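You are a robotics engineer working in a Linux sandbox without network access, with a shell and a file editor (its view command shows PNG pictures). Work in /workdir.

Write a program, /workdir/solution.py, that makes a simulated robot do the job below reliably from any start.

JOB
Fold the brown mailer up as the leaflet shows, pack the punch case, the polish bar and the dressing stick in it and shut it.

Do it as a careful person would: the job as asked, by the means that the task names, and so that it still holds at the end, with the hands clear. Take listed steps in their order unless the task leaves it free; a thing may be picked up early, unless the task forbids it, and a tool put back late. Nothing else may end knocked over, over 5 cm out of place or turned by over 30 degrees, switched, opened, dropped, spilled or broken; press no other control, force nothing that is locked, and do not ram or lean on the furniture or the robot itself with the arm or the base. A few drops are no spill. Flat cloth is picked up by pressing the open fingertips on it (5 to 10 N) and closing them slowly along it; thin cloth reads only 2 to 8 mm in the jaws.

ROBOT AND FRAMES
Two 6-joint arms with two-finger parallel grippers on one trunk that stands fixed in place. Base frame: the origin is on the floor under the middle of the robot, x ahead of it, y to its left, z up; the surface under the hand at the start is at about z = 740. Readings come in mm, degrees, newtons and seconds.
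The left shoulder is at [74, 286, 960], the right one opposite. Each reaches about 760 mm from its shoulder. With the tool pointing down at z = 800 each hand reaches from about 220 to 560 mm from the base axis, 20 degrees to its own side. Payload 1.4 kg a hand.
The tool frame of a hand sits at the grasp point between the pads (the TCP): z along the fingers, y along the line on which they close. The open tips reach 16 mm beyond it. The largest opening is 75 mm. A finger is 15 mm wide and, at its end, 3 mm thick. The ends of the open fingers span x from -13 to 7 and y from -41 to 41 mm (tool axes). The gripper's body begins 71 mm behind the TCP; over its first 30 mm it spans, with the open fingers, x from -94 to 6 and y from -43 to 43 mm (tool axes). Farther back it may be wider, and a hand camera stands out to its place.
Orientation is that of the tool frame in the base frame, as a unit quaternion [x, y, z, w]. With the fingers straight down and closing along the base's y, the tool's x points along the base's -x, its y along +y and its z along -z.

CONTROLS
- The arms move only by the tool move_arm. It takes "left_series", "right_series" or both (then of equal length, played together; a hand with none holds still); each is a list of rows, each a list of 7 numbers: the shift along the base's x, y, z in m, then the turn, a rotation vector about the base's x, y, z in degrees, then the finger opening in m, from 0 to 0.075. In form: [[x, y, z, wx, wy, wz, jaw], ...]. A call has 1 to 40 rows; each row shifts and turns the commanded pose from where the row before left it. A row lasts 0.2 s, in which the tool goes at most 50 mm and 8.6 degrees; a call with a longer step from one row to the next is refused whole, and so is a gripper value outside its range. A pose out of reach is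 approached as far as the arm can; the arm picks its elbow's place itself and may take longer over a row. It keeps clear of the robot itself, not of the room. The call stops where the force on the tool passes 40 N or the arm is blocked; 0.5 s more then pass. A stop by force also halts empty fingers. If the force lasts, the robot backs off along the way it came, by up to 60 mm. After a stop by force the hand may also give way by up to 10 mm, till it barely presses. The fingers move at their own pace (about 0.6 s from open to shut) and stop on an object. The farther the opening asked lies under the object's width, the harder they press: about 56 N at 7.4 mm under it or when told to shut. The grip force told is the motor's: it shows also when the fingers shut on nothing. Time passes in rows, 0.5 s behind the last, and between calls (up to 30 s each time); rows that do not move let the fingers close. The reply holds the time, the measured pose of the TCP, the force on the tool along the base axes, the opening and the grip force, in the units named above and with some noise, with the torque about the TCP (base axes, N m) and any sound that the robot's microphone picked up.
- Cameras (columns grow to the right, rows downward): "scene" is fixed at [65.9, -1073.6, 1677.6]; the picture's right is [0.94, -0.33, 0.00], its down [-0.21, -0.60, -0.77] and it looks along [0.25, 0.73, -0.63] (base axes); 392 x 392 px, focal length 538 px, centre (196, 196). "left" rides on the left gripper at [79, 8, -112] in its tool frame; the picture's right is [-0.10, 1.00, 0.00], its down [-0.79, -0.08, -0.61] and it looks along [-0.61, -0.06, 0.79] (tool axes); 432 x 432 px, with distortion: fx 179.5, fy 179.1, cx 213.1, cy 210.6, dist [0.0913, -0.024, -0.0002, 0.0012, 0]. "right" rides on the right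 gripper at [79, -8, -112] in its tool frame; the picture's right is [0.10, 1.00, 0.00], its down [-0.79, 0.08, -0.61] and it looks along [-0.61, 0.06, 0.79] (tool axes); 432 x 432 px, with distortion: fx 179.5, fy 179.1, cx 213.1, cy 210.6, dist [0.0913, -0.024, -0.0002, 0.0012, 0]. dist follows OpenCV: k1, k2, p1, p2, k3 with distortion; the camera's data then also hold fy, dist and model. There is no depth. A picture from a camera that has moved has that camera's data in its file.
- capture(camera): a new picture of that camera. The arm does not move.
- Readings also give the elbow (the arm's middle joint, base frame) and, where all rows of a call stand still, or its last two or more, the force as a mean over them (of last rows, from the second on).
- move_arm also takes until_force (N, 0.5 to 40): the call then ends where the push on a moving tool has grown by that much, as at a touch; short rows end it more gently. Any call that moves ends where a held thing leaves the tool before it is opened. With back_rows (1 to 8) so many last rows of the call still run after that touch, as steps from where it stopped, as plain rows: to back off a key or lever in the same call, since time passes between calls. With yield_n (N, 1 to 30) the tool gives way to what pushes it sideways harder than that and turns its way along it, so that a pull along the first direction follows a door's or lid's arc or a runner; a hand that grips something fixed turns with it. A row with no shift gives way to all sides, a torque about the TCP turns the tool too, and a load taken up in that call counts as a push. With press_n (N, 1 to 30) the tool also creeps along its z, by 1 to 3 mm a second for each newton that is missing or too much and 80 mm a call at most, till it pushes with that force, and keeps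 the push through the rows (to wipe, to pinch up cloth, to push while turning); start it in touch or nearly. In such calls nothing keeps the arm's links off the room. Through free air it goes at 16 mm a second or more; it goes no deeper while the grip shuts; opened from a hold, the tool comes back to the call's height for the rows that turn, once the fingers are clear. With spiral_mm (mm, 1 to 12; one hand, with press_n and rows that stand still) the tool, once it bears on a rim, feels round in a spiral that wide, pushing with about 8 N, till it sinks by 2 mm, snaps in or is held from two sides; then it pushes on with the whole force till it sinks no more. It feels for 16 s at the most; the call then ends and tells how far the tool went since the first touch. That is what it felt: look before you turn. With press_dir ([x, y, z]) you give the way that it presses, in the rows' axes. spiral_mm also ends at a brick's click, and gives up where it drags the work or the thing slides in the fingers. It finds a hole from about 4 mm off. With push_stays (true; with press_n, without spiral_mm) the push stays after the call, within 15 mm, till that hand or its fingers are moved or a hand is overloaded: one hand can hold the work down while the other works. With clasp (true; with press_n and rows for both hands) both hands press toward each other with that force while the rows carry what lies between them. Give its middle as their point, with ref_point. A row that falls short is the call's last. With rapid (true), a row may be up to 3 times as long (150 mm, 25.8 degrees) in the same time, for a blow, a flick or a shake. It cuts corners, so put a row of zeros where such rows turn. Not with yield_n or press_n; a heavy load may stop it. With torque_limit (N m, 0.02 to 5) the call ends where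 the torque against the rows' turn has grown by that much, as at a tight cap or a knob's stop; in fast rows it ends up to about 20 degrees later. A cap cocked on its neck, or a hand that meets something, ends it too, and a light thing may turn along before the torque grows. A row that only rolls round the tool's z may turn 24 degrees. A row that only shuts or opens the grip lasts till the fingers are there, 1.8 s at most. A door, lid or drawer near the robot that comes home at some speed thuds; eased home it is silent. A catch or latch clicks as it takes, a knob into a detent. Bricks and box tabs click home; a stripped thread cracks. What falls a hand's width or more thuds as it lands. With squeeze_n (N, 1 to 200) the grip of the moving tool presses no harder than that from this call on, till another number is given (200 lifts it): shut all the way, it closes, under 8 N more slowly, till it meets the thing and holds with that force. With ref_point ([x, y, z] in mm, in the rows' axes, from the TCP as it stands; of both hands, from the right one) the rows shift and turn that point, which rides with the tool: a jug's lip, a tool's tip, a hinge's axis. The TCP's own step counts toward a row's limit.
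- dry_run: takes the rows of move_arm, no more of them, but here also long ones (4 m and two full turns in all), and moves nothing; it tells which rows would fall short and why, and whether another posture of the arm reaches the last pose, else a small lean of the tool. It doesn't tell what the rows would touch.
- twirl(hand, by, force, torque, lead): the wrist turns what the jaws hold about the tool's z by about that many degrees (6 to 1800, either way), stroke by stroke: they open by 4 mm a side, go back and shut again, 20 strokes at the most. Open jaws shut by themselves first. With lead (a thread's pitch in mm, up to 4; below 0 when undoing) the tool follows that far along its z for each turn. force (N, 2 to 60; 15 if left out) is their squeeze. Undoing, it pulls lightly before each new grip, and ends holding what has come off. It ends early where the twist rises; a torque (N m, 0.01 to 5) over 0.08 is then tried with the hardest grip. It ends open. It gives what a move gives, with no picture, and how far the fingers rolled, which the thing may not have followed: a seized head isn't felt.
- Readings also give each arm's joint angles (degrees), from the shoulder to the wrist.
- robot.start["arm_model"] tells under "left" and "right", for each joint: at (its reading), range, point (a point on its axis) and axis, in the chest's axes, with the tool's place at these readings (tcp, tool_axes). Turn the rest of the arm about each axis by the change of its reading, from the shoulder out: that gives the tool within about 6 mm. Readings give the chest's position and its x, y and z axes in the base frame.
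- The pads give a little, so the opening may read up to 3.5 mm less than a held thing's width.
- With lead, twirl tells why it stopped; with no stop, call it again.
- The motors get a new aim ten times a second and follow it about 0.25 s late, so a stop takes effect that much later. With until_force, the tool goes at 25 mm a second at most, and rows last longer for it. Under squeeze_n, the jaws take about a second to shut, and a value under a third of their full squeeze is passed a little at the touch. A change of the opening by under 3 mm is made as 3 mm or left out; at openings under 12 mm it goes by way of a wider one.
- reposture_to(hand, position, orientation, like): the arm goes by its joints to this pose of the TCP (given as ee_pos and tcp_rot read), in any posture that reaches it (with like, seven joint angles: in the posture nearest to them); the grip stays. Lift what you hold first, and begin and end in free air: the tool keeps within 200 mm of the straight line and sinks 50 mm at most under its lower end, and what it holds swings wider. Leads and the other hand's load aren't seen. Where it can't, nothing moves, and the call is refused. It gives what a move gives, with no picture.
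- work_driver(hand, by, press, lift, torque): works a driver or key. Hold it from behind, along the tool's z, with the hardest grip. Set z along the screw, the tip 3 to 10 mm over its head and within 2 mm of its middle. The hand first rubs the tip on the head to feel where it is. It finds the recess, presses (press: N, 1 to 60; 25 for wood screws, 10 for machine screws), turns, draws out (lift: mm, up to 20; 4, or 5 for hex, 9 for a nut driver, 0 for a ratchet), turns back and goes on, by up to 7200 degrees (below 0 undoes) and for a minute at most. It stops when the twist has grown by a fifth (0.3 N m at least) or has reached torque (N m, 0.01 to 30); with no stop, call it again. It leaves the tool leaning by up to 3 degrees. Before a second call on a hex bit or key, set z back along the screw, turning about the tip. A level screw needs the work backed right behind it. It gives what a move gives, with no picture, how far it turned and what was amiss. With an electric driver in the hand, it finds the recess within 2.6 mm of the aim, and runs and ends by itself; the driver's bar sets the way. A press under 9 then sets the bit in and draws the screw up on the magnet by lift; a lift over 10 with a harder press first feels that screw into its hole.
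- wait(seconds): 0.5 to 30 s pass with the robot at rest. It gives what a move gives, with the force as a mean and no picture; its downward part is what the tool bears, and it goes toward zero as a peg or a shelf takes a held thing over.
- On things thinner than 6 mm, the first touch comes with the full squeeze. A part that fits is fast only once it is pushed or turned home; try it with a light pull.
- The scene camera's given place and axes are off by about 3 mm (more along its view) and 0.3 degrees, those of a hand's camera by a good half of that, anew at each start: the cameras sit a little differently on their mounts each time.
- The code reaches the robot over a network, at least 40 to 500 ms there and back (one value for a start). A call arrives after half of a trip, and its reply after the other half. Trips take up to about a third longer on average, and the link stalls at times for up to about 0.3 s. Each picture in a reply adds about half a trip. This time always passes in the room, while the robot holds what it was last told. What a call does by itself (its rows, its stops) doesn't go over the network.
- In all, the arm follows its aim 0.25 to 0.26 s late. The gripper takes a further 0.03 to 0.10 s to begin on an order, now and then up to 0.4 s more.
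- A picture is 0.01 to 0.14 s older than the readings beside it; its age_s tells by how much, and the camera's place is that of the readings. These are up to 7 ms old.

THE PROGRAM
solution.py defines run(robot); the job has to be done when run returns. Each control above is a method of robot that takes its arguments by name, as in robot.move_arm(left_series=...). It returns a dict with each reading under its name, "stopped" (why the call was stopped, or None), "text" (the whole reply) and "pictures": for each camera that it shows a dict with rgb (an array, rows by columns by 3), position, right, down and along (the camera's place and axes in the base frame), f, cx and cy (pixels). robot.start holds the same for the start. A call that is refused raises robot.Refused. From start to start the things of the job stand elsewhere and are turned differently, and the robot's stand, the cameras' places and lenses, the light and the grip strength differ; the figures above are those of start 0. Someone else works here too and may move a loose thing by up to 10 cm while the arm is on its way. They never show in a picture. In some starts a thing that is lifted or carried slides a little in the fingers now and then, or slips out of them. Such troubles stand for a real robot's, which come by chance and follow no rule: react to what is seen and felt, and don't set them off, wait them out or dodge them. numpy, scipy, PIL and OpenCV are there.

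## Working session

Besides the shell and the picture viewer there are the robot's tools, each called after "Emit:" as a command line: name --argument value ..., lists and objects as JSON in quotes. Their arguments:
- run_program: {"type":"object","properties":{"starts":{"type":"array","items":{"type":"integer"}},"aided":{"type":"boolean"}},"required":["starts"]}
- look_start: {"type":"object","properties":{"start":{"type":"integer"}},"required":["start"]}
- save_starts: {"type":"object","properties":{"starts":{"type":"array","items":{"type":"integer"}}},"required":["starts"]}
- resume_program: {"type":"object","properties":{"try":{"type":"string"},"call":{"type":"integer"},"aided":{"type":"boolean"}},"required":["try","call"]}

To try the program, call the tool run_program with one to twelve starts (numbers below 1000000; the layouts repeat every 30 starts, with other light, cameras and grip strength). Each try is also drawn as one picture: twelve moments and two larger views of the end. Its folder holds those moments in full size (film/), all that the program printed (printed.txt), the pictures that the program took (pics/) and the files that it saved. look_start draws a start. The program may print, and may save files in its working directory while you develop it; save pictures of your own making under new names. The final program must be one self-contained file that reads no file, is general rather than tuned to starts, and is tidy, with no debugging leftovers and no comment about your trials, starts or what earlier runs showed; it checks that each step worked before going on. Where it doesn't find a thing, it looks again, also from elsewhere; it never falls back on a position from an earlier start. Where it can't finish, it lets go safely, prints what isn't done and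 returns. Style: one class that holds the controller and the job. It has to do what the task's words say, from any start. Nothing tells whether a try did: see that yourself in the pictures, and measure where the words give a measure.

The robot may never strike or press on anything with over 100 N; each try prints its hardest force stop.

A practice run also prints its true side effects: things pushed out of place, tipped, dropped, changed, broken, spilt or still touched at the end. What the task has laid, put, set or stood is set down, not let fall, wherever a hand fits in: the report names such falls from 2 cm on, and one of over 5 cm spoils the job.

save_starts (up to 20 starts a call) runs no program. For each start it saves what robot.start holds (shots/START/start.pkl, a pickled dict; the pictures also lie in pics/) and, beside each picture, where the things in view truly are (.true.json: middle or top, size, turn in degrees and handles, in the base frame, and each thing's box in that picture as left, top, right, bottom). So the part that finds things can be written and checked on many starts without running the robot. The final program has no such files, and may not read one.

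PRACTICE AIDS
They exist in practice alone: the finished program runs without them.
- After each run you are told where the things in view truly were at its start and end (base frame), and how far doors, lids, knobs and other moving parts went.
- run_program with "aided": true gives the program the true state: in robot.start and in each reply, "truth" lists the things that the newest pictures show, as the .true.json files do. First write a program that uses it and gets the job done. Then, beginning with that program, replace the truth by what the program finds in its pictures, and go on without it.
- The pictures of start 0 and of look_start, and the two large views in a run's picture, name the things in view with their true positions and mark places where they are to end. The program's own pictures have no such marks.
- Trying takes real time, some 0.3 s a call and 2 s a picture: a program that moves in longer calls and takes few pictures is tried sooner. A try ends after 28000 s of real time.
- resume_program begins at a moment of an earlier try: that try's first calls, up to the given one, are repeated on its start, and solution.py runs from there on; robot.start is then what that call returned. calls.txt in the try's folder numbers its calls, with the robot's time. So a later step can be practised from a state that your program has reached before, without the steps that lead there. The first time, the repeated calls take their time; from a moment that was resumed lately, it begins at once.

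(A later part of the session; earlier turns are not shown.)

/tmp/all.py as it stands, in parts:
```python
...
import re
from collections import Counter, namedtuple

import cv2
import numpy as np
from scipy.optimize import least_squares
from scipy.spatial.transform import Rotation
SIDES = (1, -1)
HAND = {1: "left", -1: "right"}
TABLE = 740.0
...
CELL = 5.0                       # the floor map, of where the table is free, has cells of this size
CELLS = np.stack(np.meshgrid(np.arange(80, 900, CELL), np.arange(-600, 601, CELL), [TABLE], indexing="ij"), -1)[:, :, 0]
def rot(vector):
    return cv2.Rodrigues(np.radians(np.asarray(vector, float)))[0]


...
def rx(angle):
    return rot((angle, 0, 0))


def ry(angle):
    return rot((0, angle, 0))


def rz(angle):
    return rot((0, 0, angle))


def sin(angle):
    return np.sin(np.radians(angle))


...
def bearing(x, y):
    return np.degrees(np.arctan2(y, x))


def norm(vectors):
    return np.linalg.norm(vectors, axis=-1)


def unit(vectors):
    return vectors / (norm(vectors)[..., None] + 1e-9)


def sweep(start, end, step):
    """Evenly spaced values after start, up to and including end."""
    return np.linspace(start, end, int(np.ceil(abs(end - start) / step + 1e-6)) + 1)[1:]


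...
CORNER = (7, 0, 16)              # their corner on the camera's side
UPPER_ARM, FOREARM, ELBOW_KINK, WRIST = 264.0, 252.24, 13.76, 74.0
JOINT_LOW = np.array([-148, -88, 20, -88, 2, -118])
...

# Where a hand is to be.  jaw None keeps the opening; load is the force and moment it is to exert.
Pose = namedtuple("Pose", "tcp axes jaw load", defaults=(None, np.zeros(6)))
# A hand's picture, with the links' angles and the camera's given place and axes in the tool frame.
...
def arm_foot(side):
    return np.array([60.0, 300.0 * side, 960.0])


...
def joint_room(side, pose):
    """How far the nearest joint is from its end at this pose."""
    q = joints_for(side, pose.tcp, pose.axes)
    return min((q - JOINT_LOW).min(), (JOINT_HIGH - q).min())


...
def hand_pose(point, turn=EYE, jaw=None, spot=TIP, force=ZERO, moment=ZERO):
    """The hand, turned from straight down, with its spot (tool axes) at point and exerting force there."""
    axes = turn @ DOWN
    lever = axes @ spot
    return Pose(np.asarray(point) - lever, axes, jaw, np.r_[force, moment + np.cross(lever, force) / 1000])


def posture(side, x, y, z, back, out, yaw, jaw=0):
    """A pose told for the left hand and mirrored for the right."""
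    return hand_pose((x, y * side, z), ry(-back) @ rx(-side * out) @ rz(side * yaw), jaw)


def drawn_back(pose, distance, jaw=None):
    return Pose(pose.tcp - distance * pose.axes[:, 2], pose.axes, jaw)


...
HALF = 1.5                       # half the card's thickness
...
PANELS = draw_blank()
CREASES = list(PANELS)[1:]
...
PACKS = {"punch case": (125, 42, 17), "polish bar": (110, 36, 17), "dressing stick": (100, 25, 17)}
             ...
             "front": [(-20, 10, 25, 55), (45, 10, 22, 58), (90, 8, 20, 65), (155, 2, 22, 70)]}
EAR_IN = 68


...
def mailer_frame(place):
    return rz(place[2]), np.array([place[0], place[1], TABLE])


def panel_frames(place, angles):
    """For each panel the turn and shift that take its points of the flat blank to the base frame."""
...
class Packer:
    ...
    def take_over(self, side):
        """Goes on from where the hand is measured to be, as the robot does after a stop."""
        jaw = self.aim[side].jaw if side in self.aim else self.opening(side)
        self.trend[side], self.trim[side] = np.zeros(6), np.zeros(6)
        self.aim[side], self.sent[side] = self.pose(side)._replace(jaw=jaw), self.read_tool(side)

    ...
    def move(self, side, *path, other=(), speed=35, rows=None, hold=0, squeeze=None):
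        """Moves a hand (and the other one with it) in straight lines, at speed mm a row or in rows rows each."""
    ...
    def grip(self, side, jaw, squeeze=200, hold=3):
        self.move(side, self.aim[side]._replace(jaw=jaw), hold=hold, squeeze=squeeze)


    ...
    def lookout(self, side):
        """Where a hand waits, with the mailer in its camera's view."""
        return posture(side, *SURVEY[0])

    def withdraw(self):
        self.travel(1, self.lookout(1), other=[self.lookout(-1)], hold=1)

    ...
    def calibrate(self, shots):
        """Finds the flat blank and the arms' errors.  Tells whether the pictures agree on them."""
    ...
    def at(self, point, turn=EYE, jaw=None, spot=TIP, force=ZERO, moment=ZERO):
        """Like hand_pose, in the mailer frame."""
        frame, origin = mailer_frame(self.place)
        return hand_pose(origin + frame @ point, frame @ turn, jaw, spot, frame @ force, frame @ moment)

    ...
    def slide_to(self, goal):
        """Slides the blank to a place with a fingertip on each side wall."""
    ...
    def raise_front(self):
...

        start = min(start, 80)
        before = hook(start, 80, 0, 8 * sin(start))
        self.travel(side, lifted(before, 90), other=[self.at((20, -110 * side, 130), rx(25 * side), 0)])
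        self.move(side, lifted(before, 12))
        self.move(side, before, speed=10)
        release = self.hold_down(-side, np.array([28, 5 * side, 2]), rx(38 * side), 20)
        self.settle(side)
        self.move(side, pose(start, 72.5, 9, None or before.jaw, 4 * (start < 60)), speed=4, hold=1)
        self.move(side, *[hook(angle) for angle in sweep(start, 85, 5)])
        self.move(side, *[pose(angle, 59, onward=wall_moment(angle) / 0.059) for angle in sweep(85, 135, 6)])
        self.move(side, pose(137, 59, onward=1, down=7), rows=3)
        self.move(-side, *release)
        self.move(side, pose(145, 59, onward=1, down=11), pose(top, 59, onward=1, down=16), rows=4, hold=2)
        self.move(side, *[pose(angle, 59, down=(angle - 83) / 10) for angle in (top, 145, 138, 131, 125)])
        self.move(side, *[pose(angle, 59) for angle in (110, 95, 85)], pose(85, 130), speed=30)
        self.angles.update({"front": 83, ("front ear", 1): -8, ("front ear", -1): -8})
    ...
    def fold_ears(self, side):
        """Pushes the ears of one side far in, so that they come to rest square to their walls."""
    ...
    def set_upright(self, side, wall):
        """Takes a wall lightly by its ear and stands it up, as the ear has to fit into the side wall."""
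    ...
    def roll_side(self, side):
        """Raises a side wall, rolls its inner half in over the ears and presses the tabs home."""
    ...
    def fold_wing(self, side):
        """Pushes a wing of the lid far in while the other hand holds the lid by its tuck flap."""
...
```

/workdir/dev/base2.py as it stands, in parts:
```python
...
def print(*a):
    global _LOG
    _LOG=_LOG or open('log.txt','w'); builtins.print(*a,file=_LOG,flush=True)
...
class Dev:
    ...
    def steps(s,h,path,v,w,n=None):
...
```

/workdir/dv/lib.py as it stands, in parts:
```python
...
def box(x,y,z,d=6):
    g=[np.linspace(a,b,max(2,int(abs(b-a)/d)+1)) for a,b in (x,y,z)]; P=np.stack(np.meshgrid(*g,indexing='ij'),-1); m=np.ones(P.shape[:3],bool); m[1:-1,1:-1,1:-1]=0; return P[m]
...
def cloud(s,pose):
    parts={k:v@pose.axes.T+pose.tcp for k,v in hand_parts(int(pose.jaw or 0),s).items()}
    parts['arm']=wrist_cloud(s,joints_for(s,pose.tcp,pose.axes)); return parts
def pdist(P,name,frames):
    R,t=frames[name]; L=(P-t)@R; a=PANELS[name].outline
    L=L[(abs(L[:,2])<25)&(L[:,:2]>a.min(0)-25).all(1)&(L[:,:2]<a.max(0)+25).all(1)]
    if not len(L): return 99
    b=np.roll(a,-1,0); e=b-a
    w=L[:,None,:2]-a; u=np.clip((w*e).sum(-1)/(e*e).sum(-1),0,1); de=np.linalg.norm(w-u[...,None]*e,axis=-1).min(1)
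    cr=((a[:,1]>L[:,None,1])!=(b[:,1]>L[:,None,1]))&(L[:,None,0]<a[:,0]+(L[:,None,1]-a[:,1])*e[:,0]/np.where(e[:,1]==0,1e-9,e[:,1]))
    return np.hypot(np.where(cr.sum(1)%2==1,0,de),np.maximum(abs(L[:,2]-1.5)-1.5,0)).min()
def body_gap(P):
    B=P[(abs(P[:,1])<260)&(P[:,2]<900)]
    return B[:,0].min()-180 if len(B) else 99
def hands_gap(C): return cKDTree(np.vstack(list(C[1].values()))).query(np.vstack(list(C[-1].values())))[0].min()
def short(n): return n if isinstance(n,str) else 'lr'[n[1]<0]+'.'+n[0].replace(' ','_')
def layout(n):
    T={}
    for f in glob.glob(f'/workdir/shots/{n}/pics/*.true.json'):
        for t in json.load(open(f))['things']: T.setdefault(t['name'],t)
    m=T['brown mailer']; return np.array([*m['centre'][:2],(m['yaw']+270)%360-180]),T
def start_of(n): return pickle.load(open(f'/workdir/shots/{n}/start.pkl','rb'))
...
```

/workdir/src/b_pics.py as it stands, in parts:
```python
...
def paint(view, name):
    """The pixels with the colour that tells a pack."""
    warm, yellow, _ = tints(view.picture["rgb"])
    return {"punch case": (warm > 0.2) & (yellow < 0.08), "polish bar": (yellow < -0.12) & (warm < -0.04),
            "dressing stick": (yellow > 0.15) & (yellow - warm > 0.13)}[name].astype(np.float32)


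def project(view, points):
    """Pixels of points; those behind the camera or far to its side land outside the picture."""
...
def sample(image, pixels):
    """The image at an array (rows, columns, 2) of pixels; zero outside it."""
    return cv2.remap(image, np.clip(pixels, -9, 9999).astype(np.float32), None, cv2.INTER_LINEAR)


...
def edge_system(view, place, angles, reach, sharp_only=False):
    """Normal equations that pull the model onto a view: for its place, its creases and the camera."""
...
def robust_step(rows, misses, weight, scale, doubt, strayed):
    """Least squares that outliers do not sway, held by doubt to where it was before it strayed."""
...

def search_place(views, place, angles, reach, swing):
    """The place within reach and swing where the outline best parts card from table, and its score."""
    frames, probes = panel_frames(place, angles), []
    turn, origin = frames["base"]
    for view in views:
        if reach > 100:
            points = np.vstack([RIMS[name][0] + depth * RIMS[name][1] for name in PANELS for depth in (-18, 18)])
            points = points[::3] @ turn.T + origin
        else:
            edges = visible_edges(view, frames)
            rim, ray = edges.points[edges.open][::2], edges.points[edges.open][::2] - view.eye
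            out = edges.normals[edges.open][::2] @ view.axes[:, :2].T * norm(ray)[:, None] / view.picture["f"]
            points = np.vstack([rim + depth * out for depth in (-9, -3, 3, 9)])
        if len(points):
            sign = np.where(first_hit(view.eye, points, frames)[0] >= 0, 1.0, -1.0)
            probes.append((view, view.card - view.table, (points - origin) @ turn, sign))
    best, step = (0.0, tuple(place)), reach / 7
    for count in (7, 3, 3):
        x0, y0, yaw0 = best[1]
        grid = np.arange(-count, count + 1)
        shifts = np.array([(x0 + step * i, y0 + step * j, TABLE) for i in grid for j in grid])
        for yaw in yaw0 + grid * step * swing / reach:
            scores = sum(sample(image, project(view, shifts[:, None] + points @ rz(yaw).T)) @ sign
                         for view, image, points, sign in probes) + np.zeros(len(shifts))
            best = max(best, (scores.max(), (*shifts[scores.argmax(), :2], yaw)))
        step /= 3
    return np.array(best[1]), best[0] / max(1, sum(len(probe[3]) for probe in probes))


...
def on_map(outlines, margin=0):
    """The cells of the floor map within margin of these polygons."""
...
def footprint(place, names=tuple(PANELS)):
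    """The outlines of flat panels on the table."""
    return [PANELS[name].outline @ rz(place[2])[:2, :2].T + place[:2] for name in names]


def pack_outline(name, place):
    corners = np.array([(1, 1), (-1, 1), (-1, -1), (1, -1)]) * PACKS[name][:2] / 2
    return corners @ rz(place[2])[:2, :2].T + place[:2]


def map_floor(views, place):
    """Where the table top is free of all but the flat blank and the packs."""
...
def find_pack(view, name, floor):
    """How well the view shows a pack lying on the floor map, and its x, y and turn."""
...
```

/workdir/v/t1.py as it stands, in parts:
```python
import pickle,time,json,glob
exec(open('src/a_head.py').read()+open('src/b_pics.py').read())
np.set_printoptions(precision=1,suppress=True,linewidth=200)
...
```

View /workdir/v/a.png

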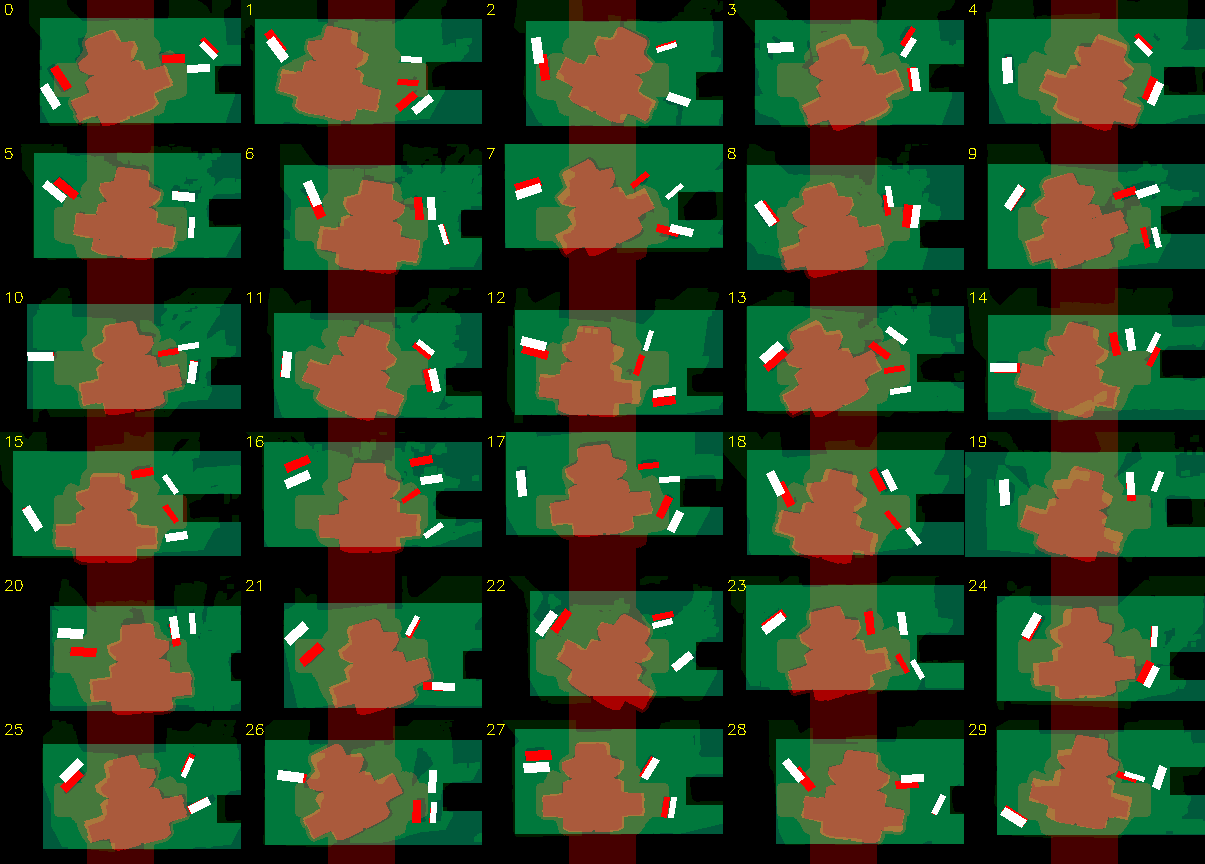

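```bash
cd /workdir; cat > src/f_pack.py <<'E'

    # ------------------------------------------------------------------------------------- packing

    def needed_floor(self):
        """The cells that the mailer and the hands at work on it will sweep."""
        if self.locked:
            return abs(CELLS[..., 1] - self.place[1]) < 170
        stops = [self.place, *self.stations.values()]
        middle = [name for name in PANELS if name == "base" or name[0] in ("outer", "top", "inner")]
        outlines = [outline for start, end, names in zip(stops, stops[1:], (PANELS, PANELS, middle))
                    for u in np.linspace(0, 1, 8) for outline in footprint(start + u * (end - start), names)]
        beside = np.array([(-60, -315), (-60, 315), (75, 315), (75, -315)]) + stops[-1][:2]
        return on_map([*outlines, beside], 10) | (abs(CELLS[..., 1] - stops[-1][1]) < 170)

    def spot_for(self, name, packs):
        """The nearest place in easy reach and out of the way that a pack can be slid to, and how dear that is."""
        here, side = packs[name], self.side_of(name)
        others = [pack_outline(other, place) for other, place in packs.items() if other != name]
        shape = np.uint8(on_map([pack_outline(name, np.array([*CELLS[15, 15, :2], here[2]]))])[:31, :31])
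        mailer = footprint(self.place, ["base"] if self.locked else PANELS)
        passable = cv2.erode(np.float32(self.floor & ~on_map(others + mailer)), shape)
        free = cv2.erode(np.uint8(self.floor & ~self.needed_floor() & ~on_map(others, 22)), shape) > 0
        reach = norm((CELLS - arm_foot(side))[..., :2])
        spots = CELLS[free & (reach > 245) & (reach < 505) & (CELLS[..., 1] * side > 225)][:, :2]
        if not len(spots):
            return here, 1e4
        ways = here[:2] + np.linspace(0, 1, 30)[:, None] * (spots[:, None] - here[:2])
        blocked = 1 - sample(passable, (ways - CELLS[0, 0, :2])[..., ::-1] / CELL).mean(1)
        costs = norm(spots - here[:2]) * (1 + 10 * blocked)
        return np.r_[spots[costs.argmin()], here[2]], costs.min()

    def pack_in_the_way(self):
        """The pack that is best slid aside first, and where to; None when the blank has room."""
        plans = []
        for order in permutations(self.packs):
            packs, total = dict(self.packs), 0
            for name in order:
                packs[name], cost = self.spot_for(name, packs)
                total += cost
            plans.append((total, [(name, packs[name]) for name in order
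                                  if norm(packs[name] - self.packs[name]) > 16 and self.tries["slide the " + name] < 3]))
        return next(iter(min(plans, key=lambda plan: plan[0])[1]), None)

    def slide_pack(self, name, spot):
        """Slides a pack over the table with a fingertip on it."""
        side, (start, end) = self.side_of(name), (self.packs[name][:2], spot[:2])

        def pose(point, height, press=0.0, pull=0.0):
            force = np.array([*(pull * press * unit(end - start)), -press])
            return hand_pose((*point, TABLE + height), self.leaning_toward(side, point), 0, (4, 0, 16), force)

        top = PACKS[name][2]
        self.travel(side, drawn_back(pose(start, top), 70, 0))
        self.move(side, pose(start, top + 12))
        self.move(side, pose(start, top), pose(start, top, 6), pose(start, top, 6, 0.55), rows=3)
        self.move(side, pose(end, top, 6, 0.55), speed=15, hold=2)
        self.move(side, pose(end, top), pose(end, top + 15), drawn_back(pose(end, top), 70))
        self.packs[name] = spot
        self.look_for(name)

    def pick(self, name):
        """Grips a pack across its width and lifts it.  Tells whether it is held."""
        side, (x, y, yaw), width = self.side_of(name), self.packs[name], PACKS[name][1]
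        turn = rz((yaw + 45 * side + 90) % 180 - 90 - 45 * side)
        out = np.array([x, y, 960]) - arm_foot(side)

        def pose(height, jaw=None):
            nearer = unit(out) * np.interp(norm(out), (400, 505), (0, 0.8)) * max(0, height - 25)
            return hand_pose(np.array([x, y, TABLE + height]) - nearer, turn, jaw, ON_PACK)

        self.travel(side, pose(80, width + 26))
        self.move(side, pose(25))
        self.settle(side)
        self.move(side, pose(3), speed=12, hold=1)
        self.grip(side, 0, 20, 5)
        if not self.holds(side, name):
            self.grip(side, width + 26)
        self.move(side, pose(18), pose(110), speed=25, hold=1)
        return self.holds(side, name)

    def holds(self, side, name):
        return abs(self.opening(side) - PACKS[name][1]) < 4

    def pack(self, name):
        """Lays a pack in the box, on those before it, where the hand has room beside the lid."""
        self.look_for(name)
        spot = self.spot_for(name, self.packs)[0]
        if norm(spot - self.packs[name]) > 30:
            self.slide_pack(name, spot)
        side, width, lean = self.side_of(name), PACKS[name][1], 13
        level = 2 * HALF + sum(PACKS[other][2] for other in self.packed)

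        def pose(above, jaw=None):
            turn = ry(-lean) @ rz(-90 * side)
            return drawn_back(self.at((12, 0, level + 3 + width / 2 * sin(lean)), turn, None, ON_PACK), above, jaw)

        way_in = [self.at((-30, 280 * side, 130), ry(-lean) @ rz(-50 * side), None, ON_PACK),
                  self.at((-50, 160 * side, 120), ry(-lean) @ rz(-70 * side), None, ON_PACK), pose(115 - level)]
        if not self.pick(name):
            return
        self.travel(side, *way_in)
        if self.holds(side, name):
            self.move(side, pose(12), speed=25)
            self.settle(side)
            self.move(side, pose(-1), speed=5, hold=2)
            self.grip(side, width + 10, hold=4)
            self.move(side, pose(110 - level), speed=25, hold=1)
        if self.sees_inside(side, name, level):
            self.packed.append(name)
            del self.packs[name]
        self.travel(side, self.at((-40, 160 * side, 140), ry(-lean) @ rz(-60 * side)))
E
cat > src/g_job.py <<'E'

    # ------------------------------------------------------------------------------------- the job

    def get_ready(self):
        """Finds the blank, the arms' errors, the free table and the packs, and chooses where to work."""
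        for _ in range(3):
            shots = self.survey()
            if self.calibrate(shots):
                break
        else:
            raise RuntimeError("the flat mailer is not to be seen")
        views = [self.view(shot) for shot in shots]
        self.floor = map_floor(views, self.place)
        for name in PACKS:
            score, self.packs[name] = max(find_pack(view, name, self.floor) for view in views)
            self.packs[name] = np.array(self.packs[name] if score > 0.6 else self.place)
            self.look_for(name)
        ahead = CELLS[:, 0, 0][self.floor[:, abs(CELLS[0, :, 1]) < 150].mean(1) > 0.6]
        edge, end = ahead[0], ahead[np.argmax(np.diff(ahead, append=9999) > 30)]
        taken = CELLS[0, :, 1][self.floor[abs(CELLS[:, 0, 0] - 395) < 70].mean(0) < 0.7]
        middle = max(0, taken[taken < 0].max(initial=-600) + 340) + min(0, taken[taken > 0].min(initial=600) - 320)
        self.lead = side = 1 if self.place[1] - 3 * self.place[2] + 10 * middle > 0 else -1
        self.stations = {"front": np.array([max(min(385, end - 318), edge + 135), 40 * side, -22 * side]),
                         "back": np.array([max(min(355, end - 322), edge + 70), 45 * side, -4 * side]),
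                         "sides": np.array([390, middle, 0])}

    def at_station(self, station, what, action):
        """The step itself if the blank lies where it is done, else the slide that takes it there."""
        off = self.place - self.stations[station]
        if self.locked or (norm(off[:2]) < 16 and abs(off[2]) < 4.5):
            return what, action
        return f"slide the blank to where I {what}", lambda: self.slide_to(self.stations[station])

    def next_step(self):
        """The first step of the leaflet that is not done as things stand: its name and how it is done."""
        angles = self.angles
        if not self.locked and angles["front"] < WALL_UP:
            if angles["front"] >= 6:
                return self.at_station("front", "raise the front wall", self.raise_front)
            if aside := self.pack_in_the_way():
                return "slide the " + aside[0], lambda: self.slide_pack(*aside)
            return self.at_station("front", "crease the front wall", self.crease_front)
        if not self.locked and angles["back"] < WALL_UP:
            return self.at_station("back", "raise the back wall", self.raise_back)
        loose = [side for side in SIDES if side not in self.locked]
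        for side in loose:
            if min(angles["front ear", side], angles["back ear", side]) < EAR_IN:
                return self.at_station("sides", f"fold the {HAND[side]} ears in", lambda: self.fold_ears(side))
        if loose:
            side, rolling = loose[-1], f"roll the {HAND[loose[-1]]} wall in"
            for wall in ("back", "front"):
                standing = f"stand the {wall} wall up"
                if not self.locked and angles[wall] < 83 and self.tries[standing] <= self.tries[rolling]:
                    return standing, lambda: self.set_upright(side, wall)
            return self.at_station("sides", rolling, lambda: self.roll_side(side))
        for name in PACKS:
            if name not in self.packed:
                return "pack the " + name, lambda: self.pack(name)
        if angles["lid"] > LID_SHUT:
            return None
        for side in SIDES:
            if angles["wing", side] < WING_IN:
                return f"bend the {HAND[side]} wing", lambda: self.fold_wing(side)
        if angles["tuck"] < 28:
            return "bend the tuck flap", self.bend_tuck
        return "shut the lid", self.shut_lid

    def let_go(self):
        """Takes the load off both hands, opens them and draws them clear."""
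        for side in SIDES:
            self.take_over(side)
            here = self.aim[side]
            if here.tcp[2] < TABLE + 170 or self.opening(side) > 1:
                self.grip(side, min(75, self.opening(side) + 15))
                self.move(side, drawn_back(here, 90), speed=20)

    def work(self):
        self.get_ready()
        while step := self.next_step():
            what, action = step
            self.tries[what] += 1
            if self.tries[what] > 5:
                raise RuntimeError(f"I cannot {what}")
            try:
                action()
            except (RuntimeError, self.robot.Refused) as trouble:
                print(f"While I {what}: {trouble}")
                self.let_go()
            self.withdraw()
            self.look()
E
python3 - <<'E'
s=open('src/a_head.py').read()
s=s.replace("from collections import Counter, namedtuple\n","from collections import Counter, namedtuple\nfrom itertools import permutations\n")
s=s.replace("EAR_IN = 68\n","WALL_UP, EAR_IN, WING_IN, LID_SHUT = 62, 68, 78, 80          # angles from which a fold counts as made\n")
s=s.replace("UPPER_ARM, FOREARM,","ON_PACK = (-15, 0, 16)           # where the middle of a held pack is\nUPPER_ARM, FOREARM,",1)
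open('src/a_head.py','w').write(s)
s=open('src/b_pics.py').read()
s=s.replace('''def search_place(''','''def fit_mailer(views, place, angles, doubts, reaches=(10, 6, 4, 3)):
    """The place and crease angles near those given that fit the views best."""
    size = 3 + len(CREASES)
    doubt = np.r_[10, 10, 3, [doubts[name] for name in CREASES], np.tile([0.8] * 3 + [0.15] * 3, len(views))]
    strayed = np.zeros(len(doubt))
    for reach in reaches:
        systems = [edge_system(view, place, angles, reach) for view in views]
        rows = np.hstack([np.vstack([system[0][:, :size] for system in systems]),
                          block_diag(*[system[0][:, size:] for system in systems])])
        misses, weight = (np.concatenate([system[i] for system in systems]) for i in (1, 2))
        step = robust_step(rows, misses, weight, max(1, reach / 4), doubt, strayed)[0]
        strayed += step
        place, angles = place + step[:3], {name: angles[name] + turn for name, turn in zip(CREASES, step[3:])}
        views = [view._replace(eye=view.eye + moved[:3], axes=rot(moved[3:]) @ view.axes)
                 for view, moved in zip(views, step[size:].reshape(-1, 6))]
    return place, angles


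def search_place(''')
open('src/b_pics.py','w').write(s)
s=open('src/a_head.py').read()
s=s.replace("from scipy.optimize","from scipy.linalg import block_diag\nfrom scipy.optimize")
open('src/a_head.py','w').write(s)
s=open('src/d_eye.py').read()
s+='''    def look(self):
        """Brings the mailer's place and crease angles up to date."""
        views = [self.view(self.shoot(side)) for side in SIDES]
        self.place, self.angles = fit_mailer(views, self.place, self.angles, dict.fromkeys(CREASES, 5))

    def side_of(self, name):
        return 1 if self.packs[name][1] > self.place[1] else -1

    def leaning_toward(self, side, point):
        """How the hand is turned to work at a point of the table: along the arm, and away from the mailer."""
        out = point - arm_foot(side)[:2]
        aside = np.interp(side * (point[1] - self.place[1]), (180, 280), (35, 0)) * bool(self.locked)
        return rz(bearing(*out)) @ ry(-np.interp(norm(out), (170, 300, 500, 625), (-20, 0, 15, 42))) @ rx(-side * aside)

    def look_for(self, name):
        """Finds a pack from above its last known place, or else from farther off."""
        side = self.side_of(name)
        point = self.packs[name][:2] + 35 * unit(self.packs[name][:2] - arm_foot(side)[:2])
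        poses = [(side, drawn_back(hand_pose((*point, TABLE), self.leaning_toward(side, point)), 130, 75))]
        poses += [(hand, posture(hand, *spec, 75)) for hand in (side, -side) for spec in SEARCH]
        for hand, pose in poses:
            self.travel(hand, pose, other=[self.lookout(-hand)], hold=2)
            score, place = find_pack(self.view(self.shoot(hand)), name, self.floor)
            if score > 0.7:
                self.packs[name] = np.array(place)
                return
        raise RuntimeError(f"the {name} is not to be seen")

    def sees_inside(self, side, name, level):
        """Whether this pack's colour shows inside the box."""
        view, (turn, origin) = self.view(self.shoot(side)), mailer_frame(self.place)
        grid = np.stack(np.meshgrid(np.arange(-54, 55, 3), np.arange(-84, 85, 3), [level + PACKS[name][2]]), -1)
        return 9 * sample(paint(view, name), project(view, grid[:, :, 0] @ turn.T + origin)).sum() > 300

'''
open('src/d_eye.py','w').write(s)
s=open('src/a_head.py').read()
s=s.replace('''
# Where a hand is to be.''','''SEARCH = [(400, 390, 950, 0, 0, -90), (370, 260, 950, 15, 10, -90), (370, 300, 930, 30, 0, 0), (300, 300, 930, -10, 0, 0)]

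# Where a hand is to be.''')
open('src/a_head.py','w').write(s)
s=open('src/e_fold.py').read()
s=s.replace("None or before.jaw","before.jaw")
open('src/e_fold.py','w').write(s)
E
cat > dv/mock.py <<'E'
# usage: mock.py layout [lead]  -- offline run of the job with a perfect robot: joint room and clearances
exec(open('/workdir/dv/lib.py').read())
import traceback
class Robot:
    Refused=KeyError
    def __init__(s,n): s.start=start_of(n); s.r=dict(s.start,stopped=None,text='click'); s.n=0; s.rows=0
    def move_arm(s,**k):
        s.n+=1
        for side,h in HAND.items():
            p=np.array(s.r[h+'_ee_pos']); R=Rotation.from_quat(s.r[h+'_tcp_rot'])
            assert len(k.get(h+'_series',[]))<=40
            for row in k.get(h+'_series',[]):
                assert norm(row[:3])<0.05 and norm(row[3:6])<8.6
                p=p+np.array(row[:3])*1000; R=Rotation.from_rotvec(row[3:6],degrees=True)*R; s.r[h+'_gripper_width']=row[6]*1000
                note(f'{h[0]} joint',joint_room(side,Pose(p,R.as_matrix()))+1)
            s.r[h+'_ee_pos']=list(p); s.r[h+'_tcp_rot']=list(R.as_quat())
        s.rows+=max(len(k.get(h+'_series',[])) for h in HAND.values()); return dict(s.r)
NOTES={}
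def note(k,v):
    if v<6:
        w=[f for f in traceback.extract_stack() if f.filename=='/tmp/all.py' and f.name not in ('work','<lambda>','play','move','travel','grip','both')]
        key='/'.join(f'{f.name}:{f.lineno}' for f in w[-2:]); d=NOTES.setdefault(key,{}); d[k]=min(d.get(k,9),round(v))
class Mock(Packer):
    free=False
    def settle(s,side): pass
    def look(s): pass
    def survey(s): return []
    def look_for(s,name):
        try: super().look_for(name)
        except StopIteration: pass
    def shoot(s,side): raise StopIteration
    def sees_inside(s,*a): return True
    def holds(s,*a): return True
    def opening(s,side): return 65
    def travel(s,*a,**k): s.free=True; super().travel(*a,**k); s.free=False
    def play(s,steps,squeeze=None):
        N=max(map(len,steps.values())); F=panel_frames(s.place,s.angles)
        for i in sorted({*range(0,N,2),N-1}):
            C={h:cloud(h,steps[h][min(i,len(steps[h])-1)] if h in steps else s.aim[h]) for h in SIDES}
            for h in steps:
                for k,P in C[h].items():
                    if k=='finger' and not s.free: continue
                    note(f'{HAND[h][0]} {k}/table',P[:,2].min()-TABLE); note(f'{HAND[h][0]} {k}/robot',body_gap(P)+25)
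                    for n in PANELS: note(f'{HAND[h][0]} {k}/{short(n)}',pdist(P,n,F))
                    Q=P[(abs(P[:,1])<230)&(P[:,2]<1000)]
                    if len(Q): note(f'{HAND[h][0]} {k}/leaflet',s.end-(Q[:,0]-0.4*(Q[:,2]-TABLE)).max())
            note('hands',hands_gap(C)-12)
        super().play(steps,squeeze)
    def get_ready(s):
        n=int(sys.argv[1]); s.place,T=layout(n); s.packs={k:np.array([*T[k]['centre'][:2],T[k]['yaw']]) for k in PACKS}
        edge=int(sys.argv[3]) if len(sys.argv)>3 else 180; s.end=end=edge+520; s.floor=(CELLS[...,0]>edge)&(CELLS[...,0]<end)&(abs(CELLS[...,1])<480)
        s.lead=side=int(sys.argv[2]); s.withdraw()
        for k in PACKS: s.look_for(k)
        s.stations={"front":np.array([max(min(385,end-318),edge+135),40*side,-22*side]),"back":np.array([max(min(355,end-322),edge+70),45*side,-4*side]),"sides":np.array([390,0,0])}
    def press_tabs(s,side):
        s.angles.update({(k,side):90 for k in ('outer','top','inner','front ear','back ear')},front=88,back=88); super().press_tabs(side)
r=Robot(int(sys.argv[1])); m=Mock(r); m.work()
for k,v in NOTES.items(): print(k,' '.join(f'{a}={b}' for a,b in v.items()))
print(dict(m.tries),r.n,r.rows)
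E
time python3 dv/mock.py 27 -1 230 2>&1 | cut -c1-260
```

```text
raise_front:940 hands=5
raise_front:941 hands=5
raise_back:979 l joint=5
raise_back:980 l joint=5
roll_side:1071/press_tabs:1093 r rack/r.top=5 l rack/l.top=5
roll_side:1071/press_tabs:1096 r rack/r.outer=4 r rack/r.top=2 r rack/r.inner=3 l rack/l.outer=4 l rack/l.top=2 l rack/l.inner=3
roll_side:1071/press_tabs:1099 r rack/r.outer=4 r rack/r.top=2 r rack/r.inner=3 l rack/l.outer=4 l rack/l.top=2 l rack/l.inner=3
roll_side:1071/press_tabs:1100 r rack/r.outer=4 r rack/r.top=2 r rack/r.inner=3 l rack/l.outer=4 l rack/l.top=2 l rack/l.inner=3
hold_bottom:850/hold_down:844 r rack/r.inner=6
crease_side:1077/pinch:873 l arm/l.wing=3
roll_side:1056/crease_side:1078 l arm/l.wing=3
roll_side:1056/crease_side:1079 l arm/l.wing=5
roll_side:1065 r rack/r.inner=6
fold_wing:1140 l rack/l.wing=2 r rack/r.wing=2
shut_lid:1195 r rack/tuck=0
{'slide the polish bar': 1, 'slide the punch case': 1, 'slide the dressing stick': 1, 'slide the blank to where I crease the front wall': 1, 'crease the front wall': 1, 'raise the front wall': 1, 'slide the blank to where I raise the back wall': 1, 'raise the 
real	0m28.088s
user	0m27.953s
sys	0m0.204s
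```

```bash
cd /workdir && ls && wc -l src/*.py dv/*.py
```

```text
dev
dv
kin0.py
lc.sh
lg.sh
mk.sh
mont.py
pics
runs
shots
solution.py
src
start0
v
  308 src/a_head.py
  290 src/b_pics.py
  128 src/c_arm.py
   77 src/d_eye.py
  398 src/e_fold.py
  111 src/f_pack.py
   90 src/g_job.py
   48 dv/dev.py
   61 dv/lib.py
   59 dv/mock.py
    6 dv/r1.py
 1576 total
```

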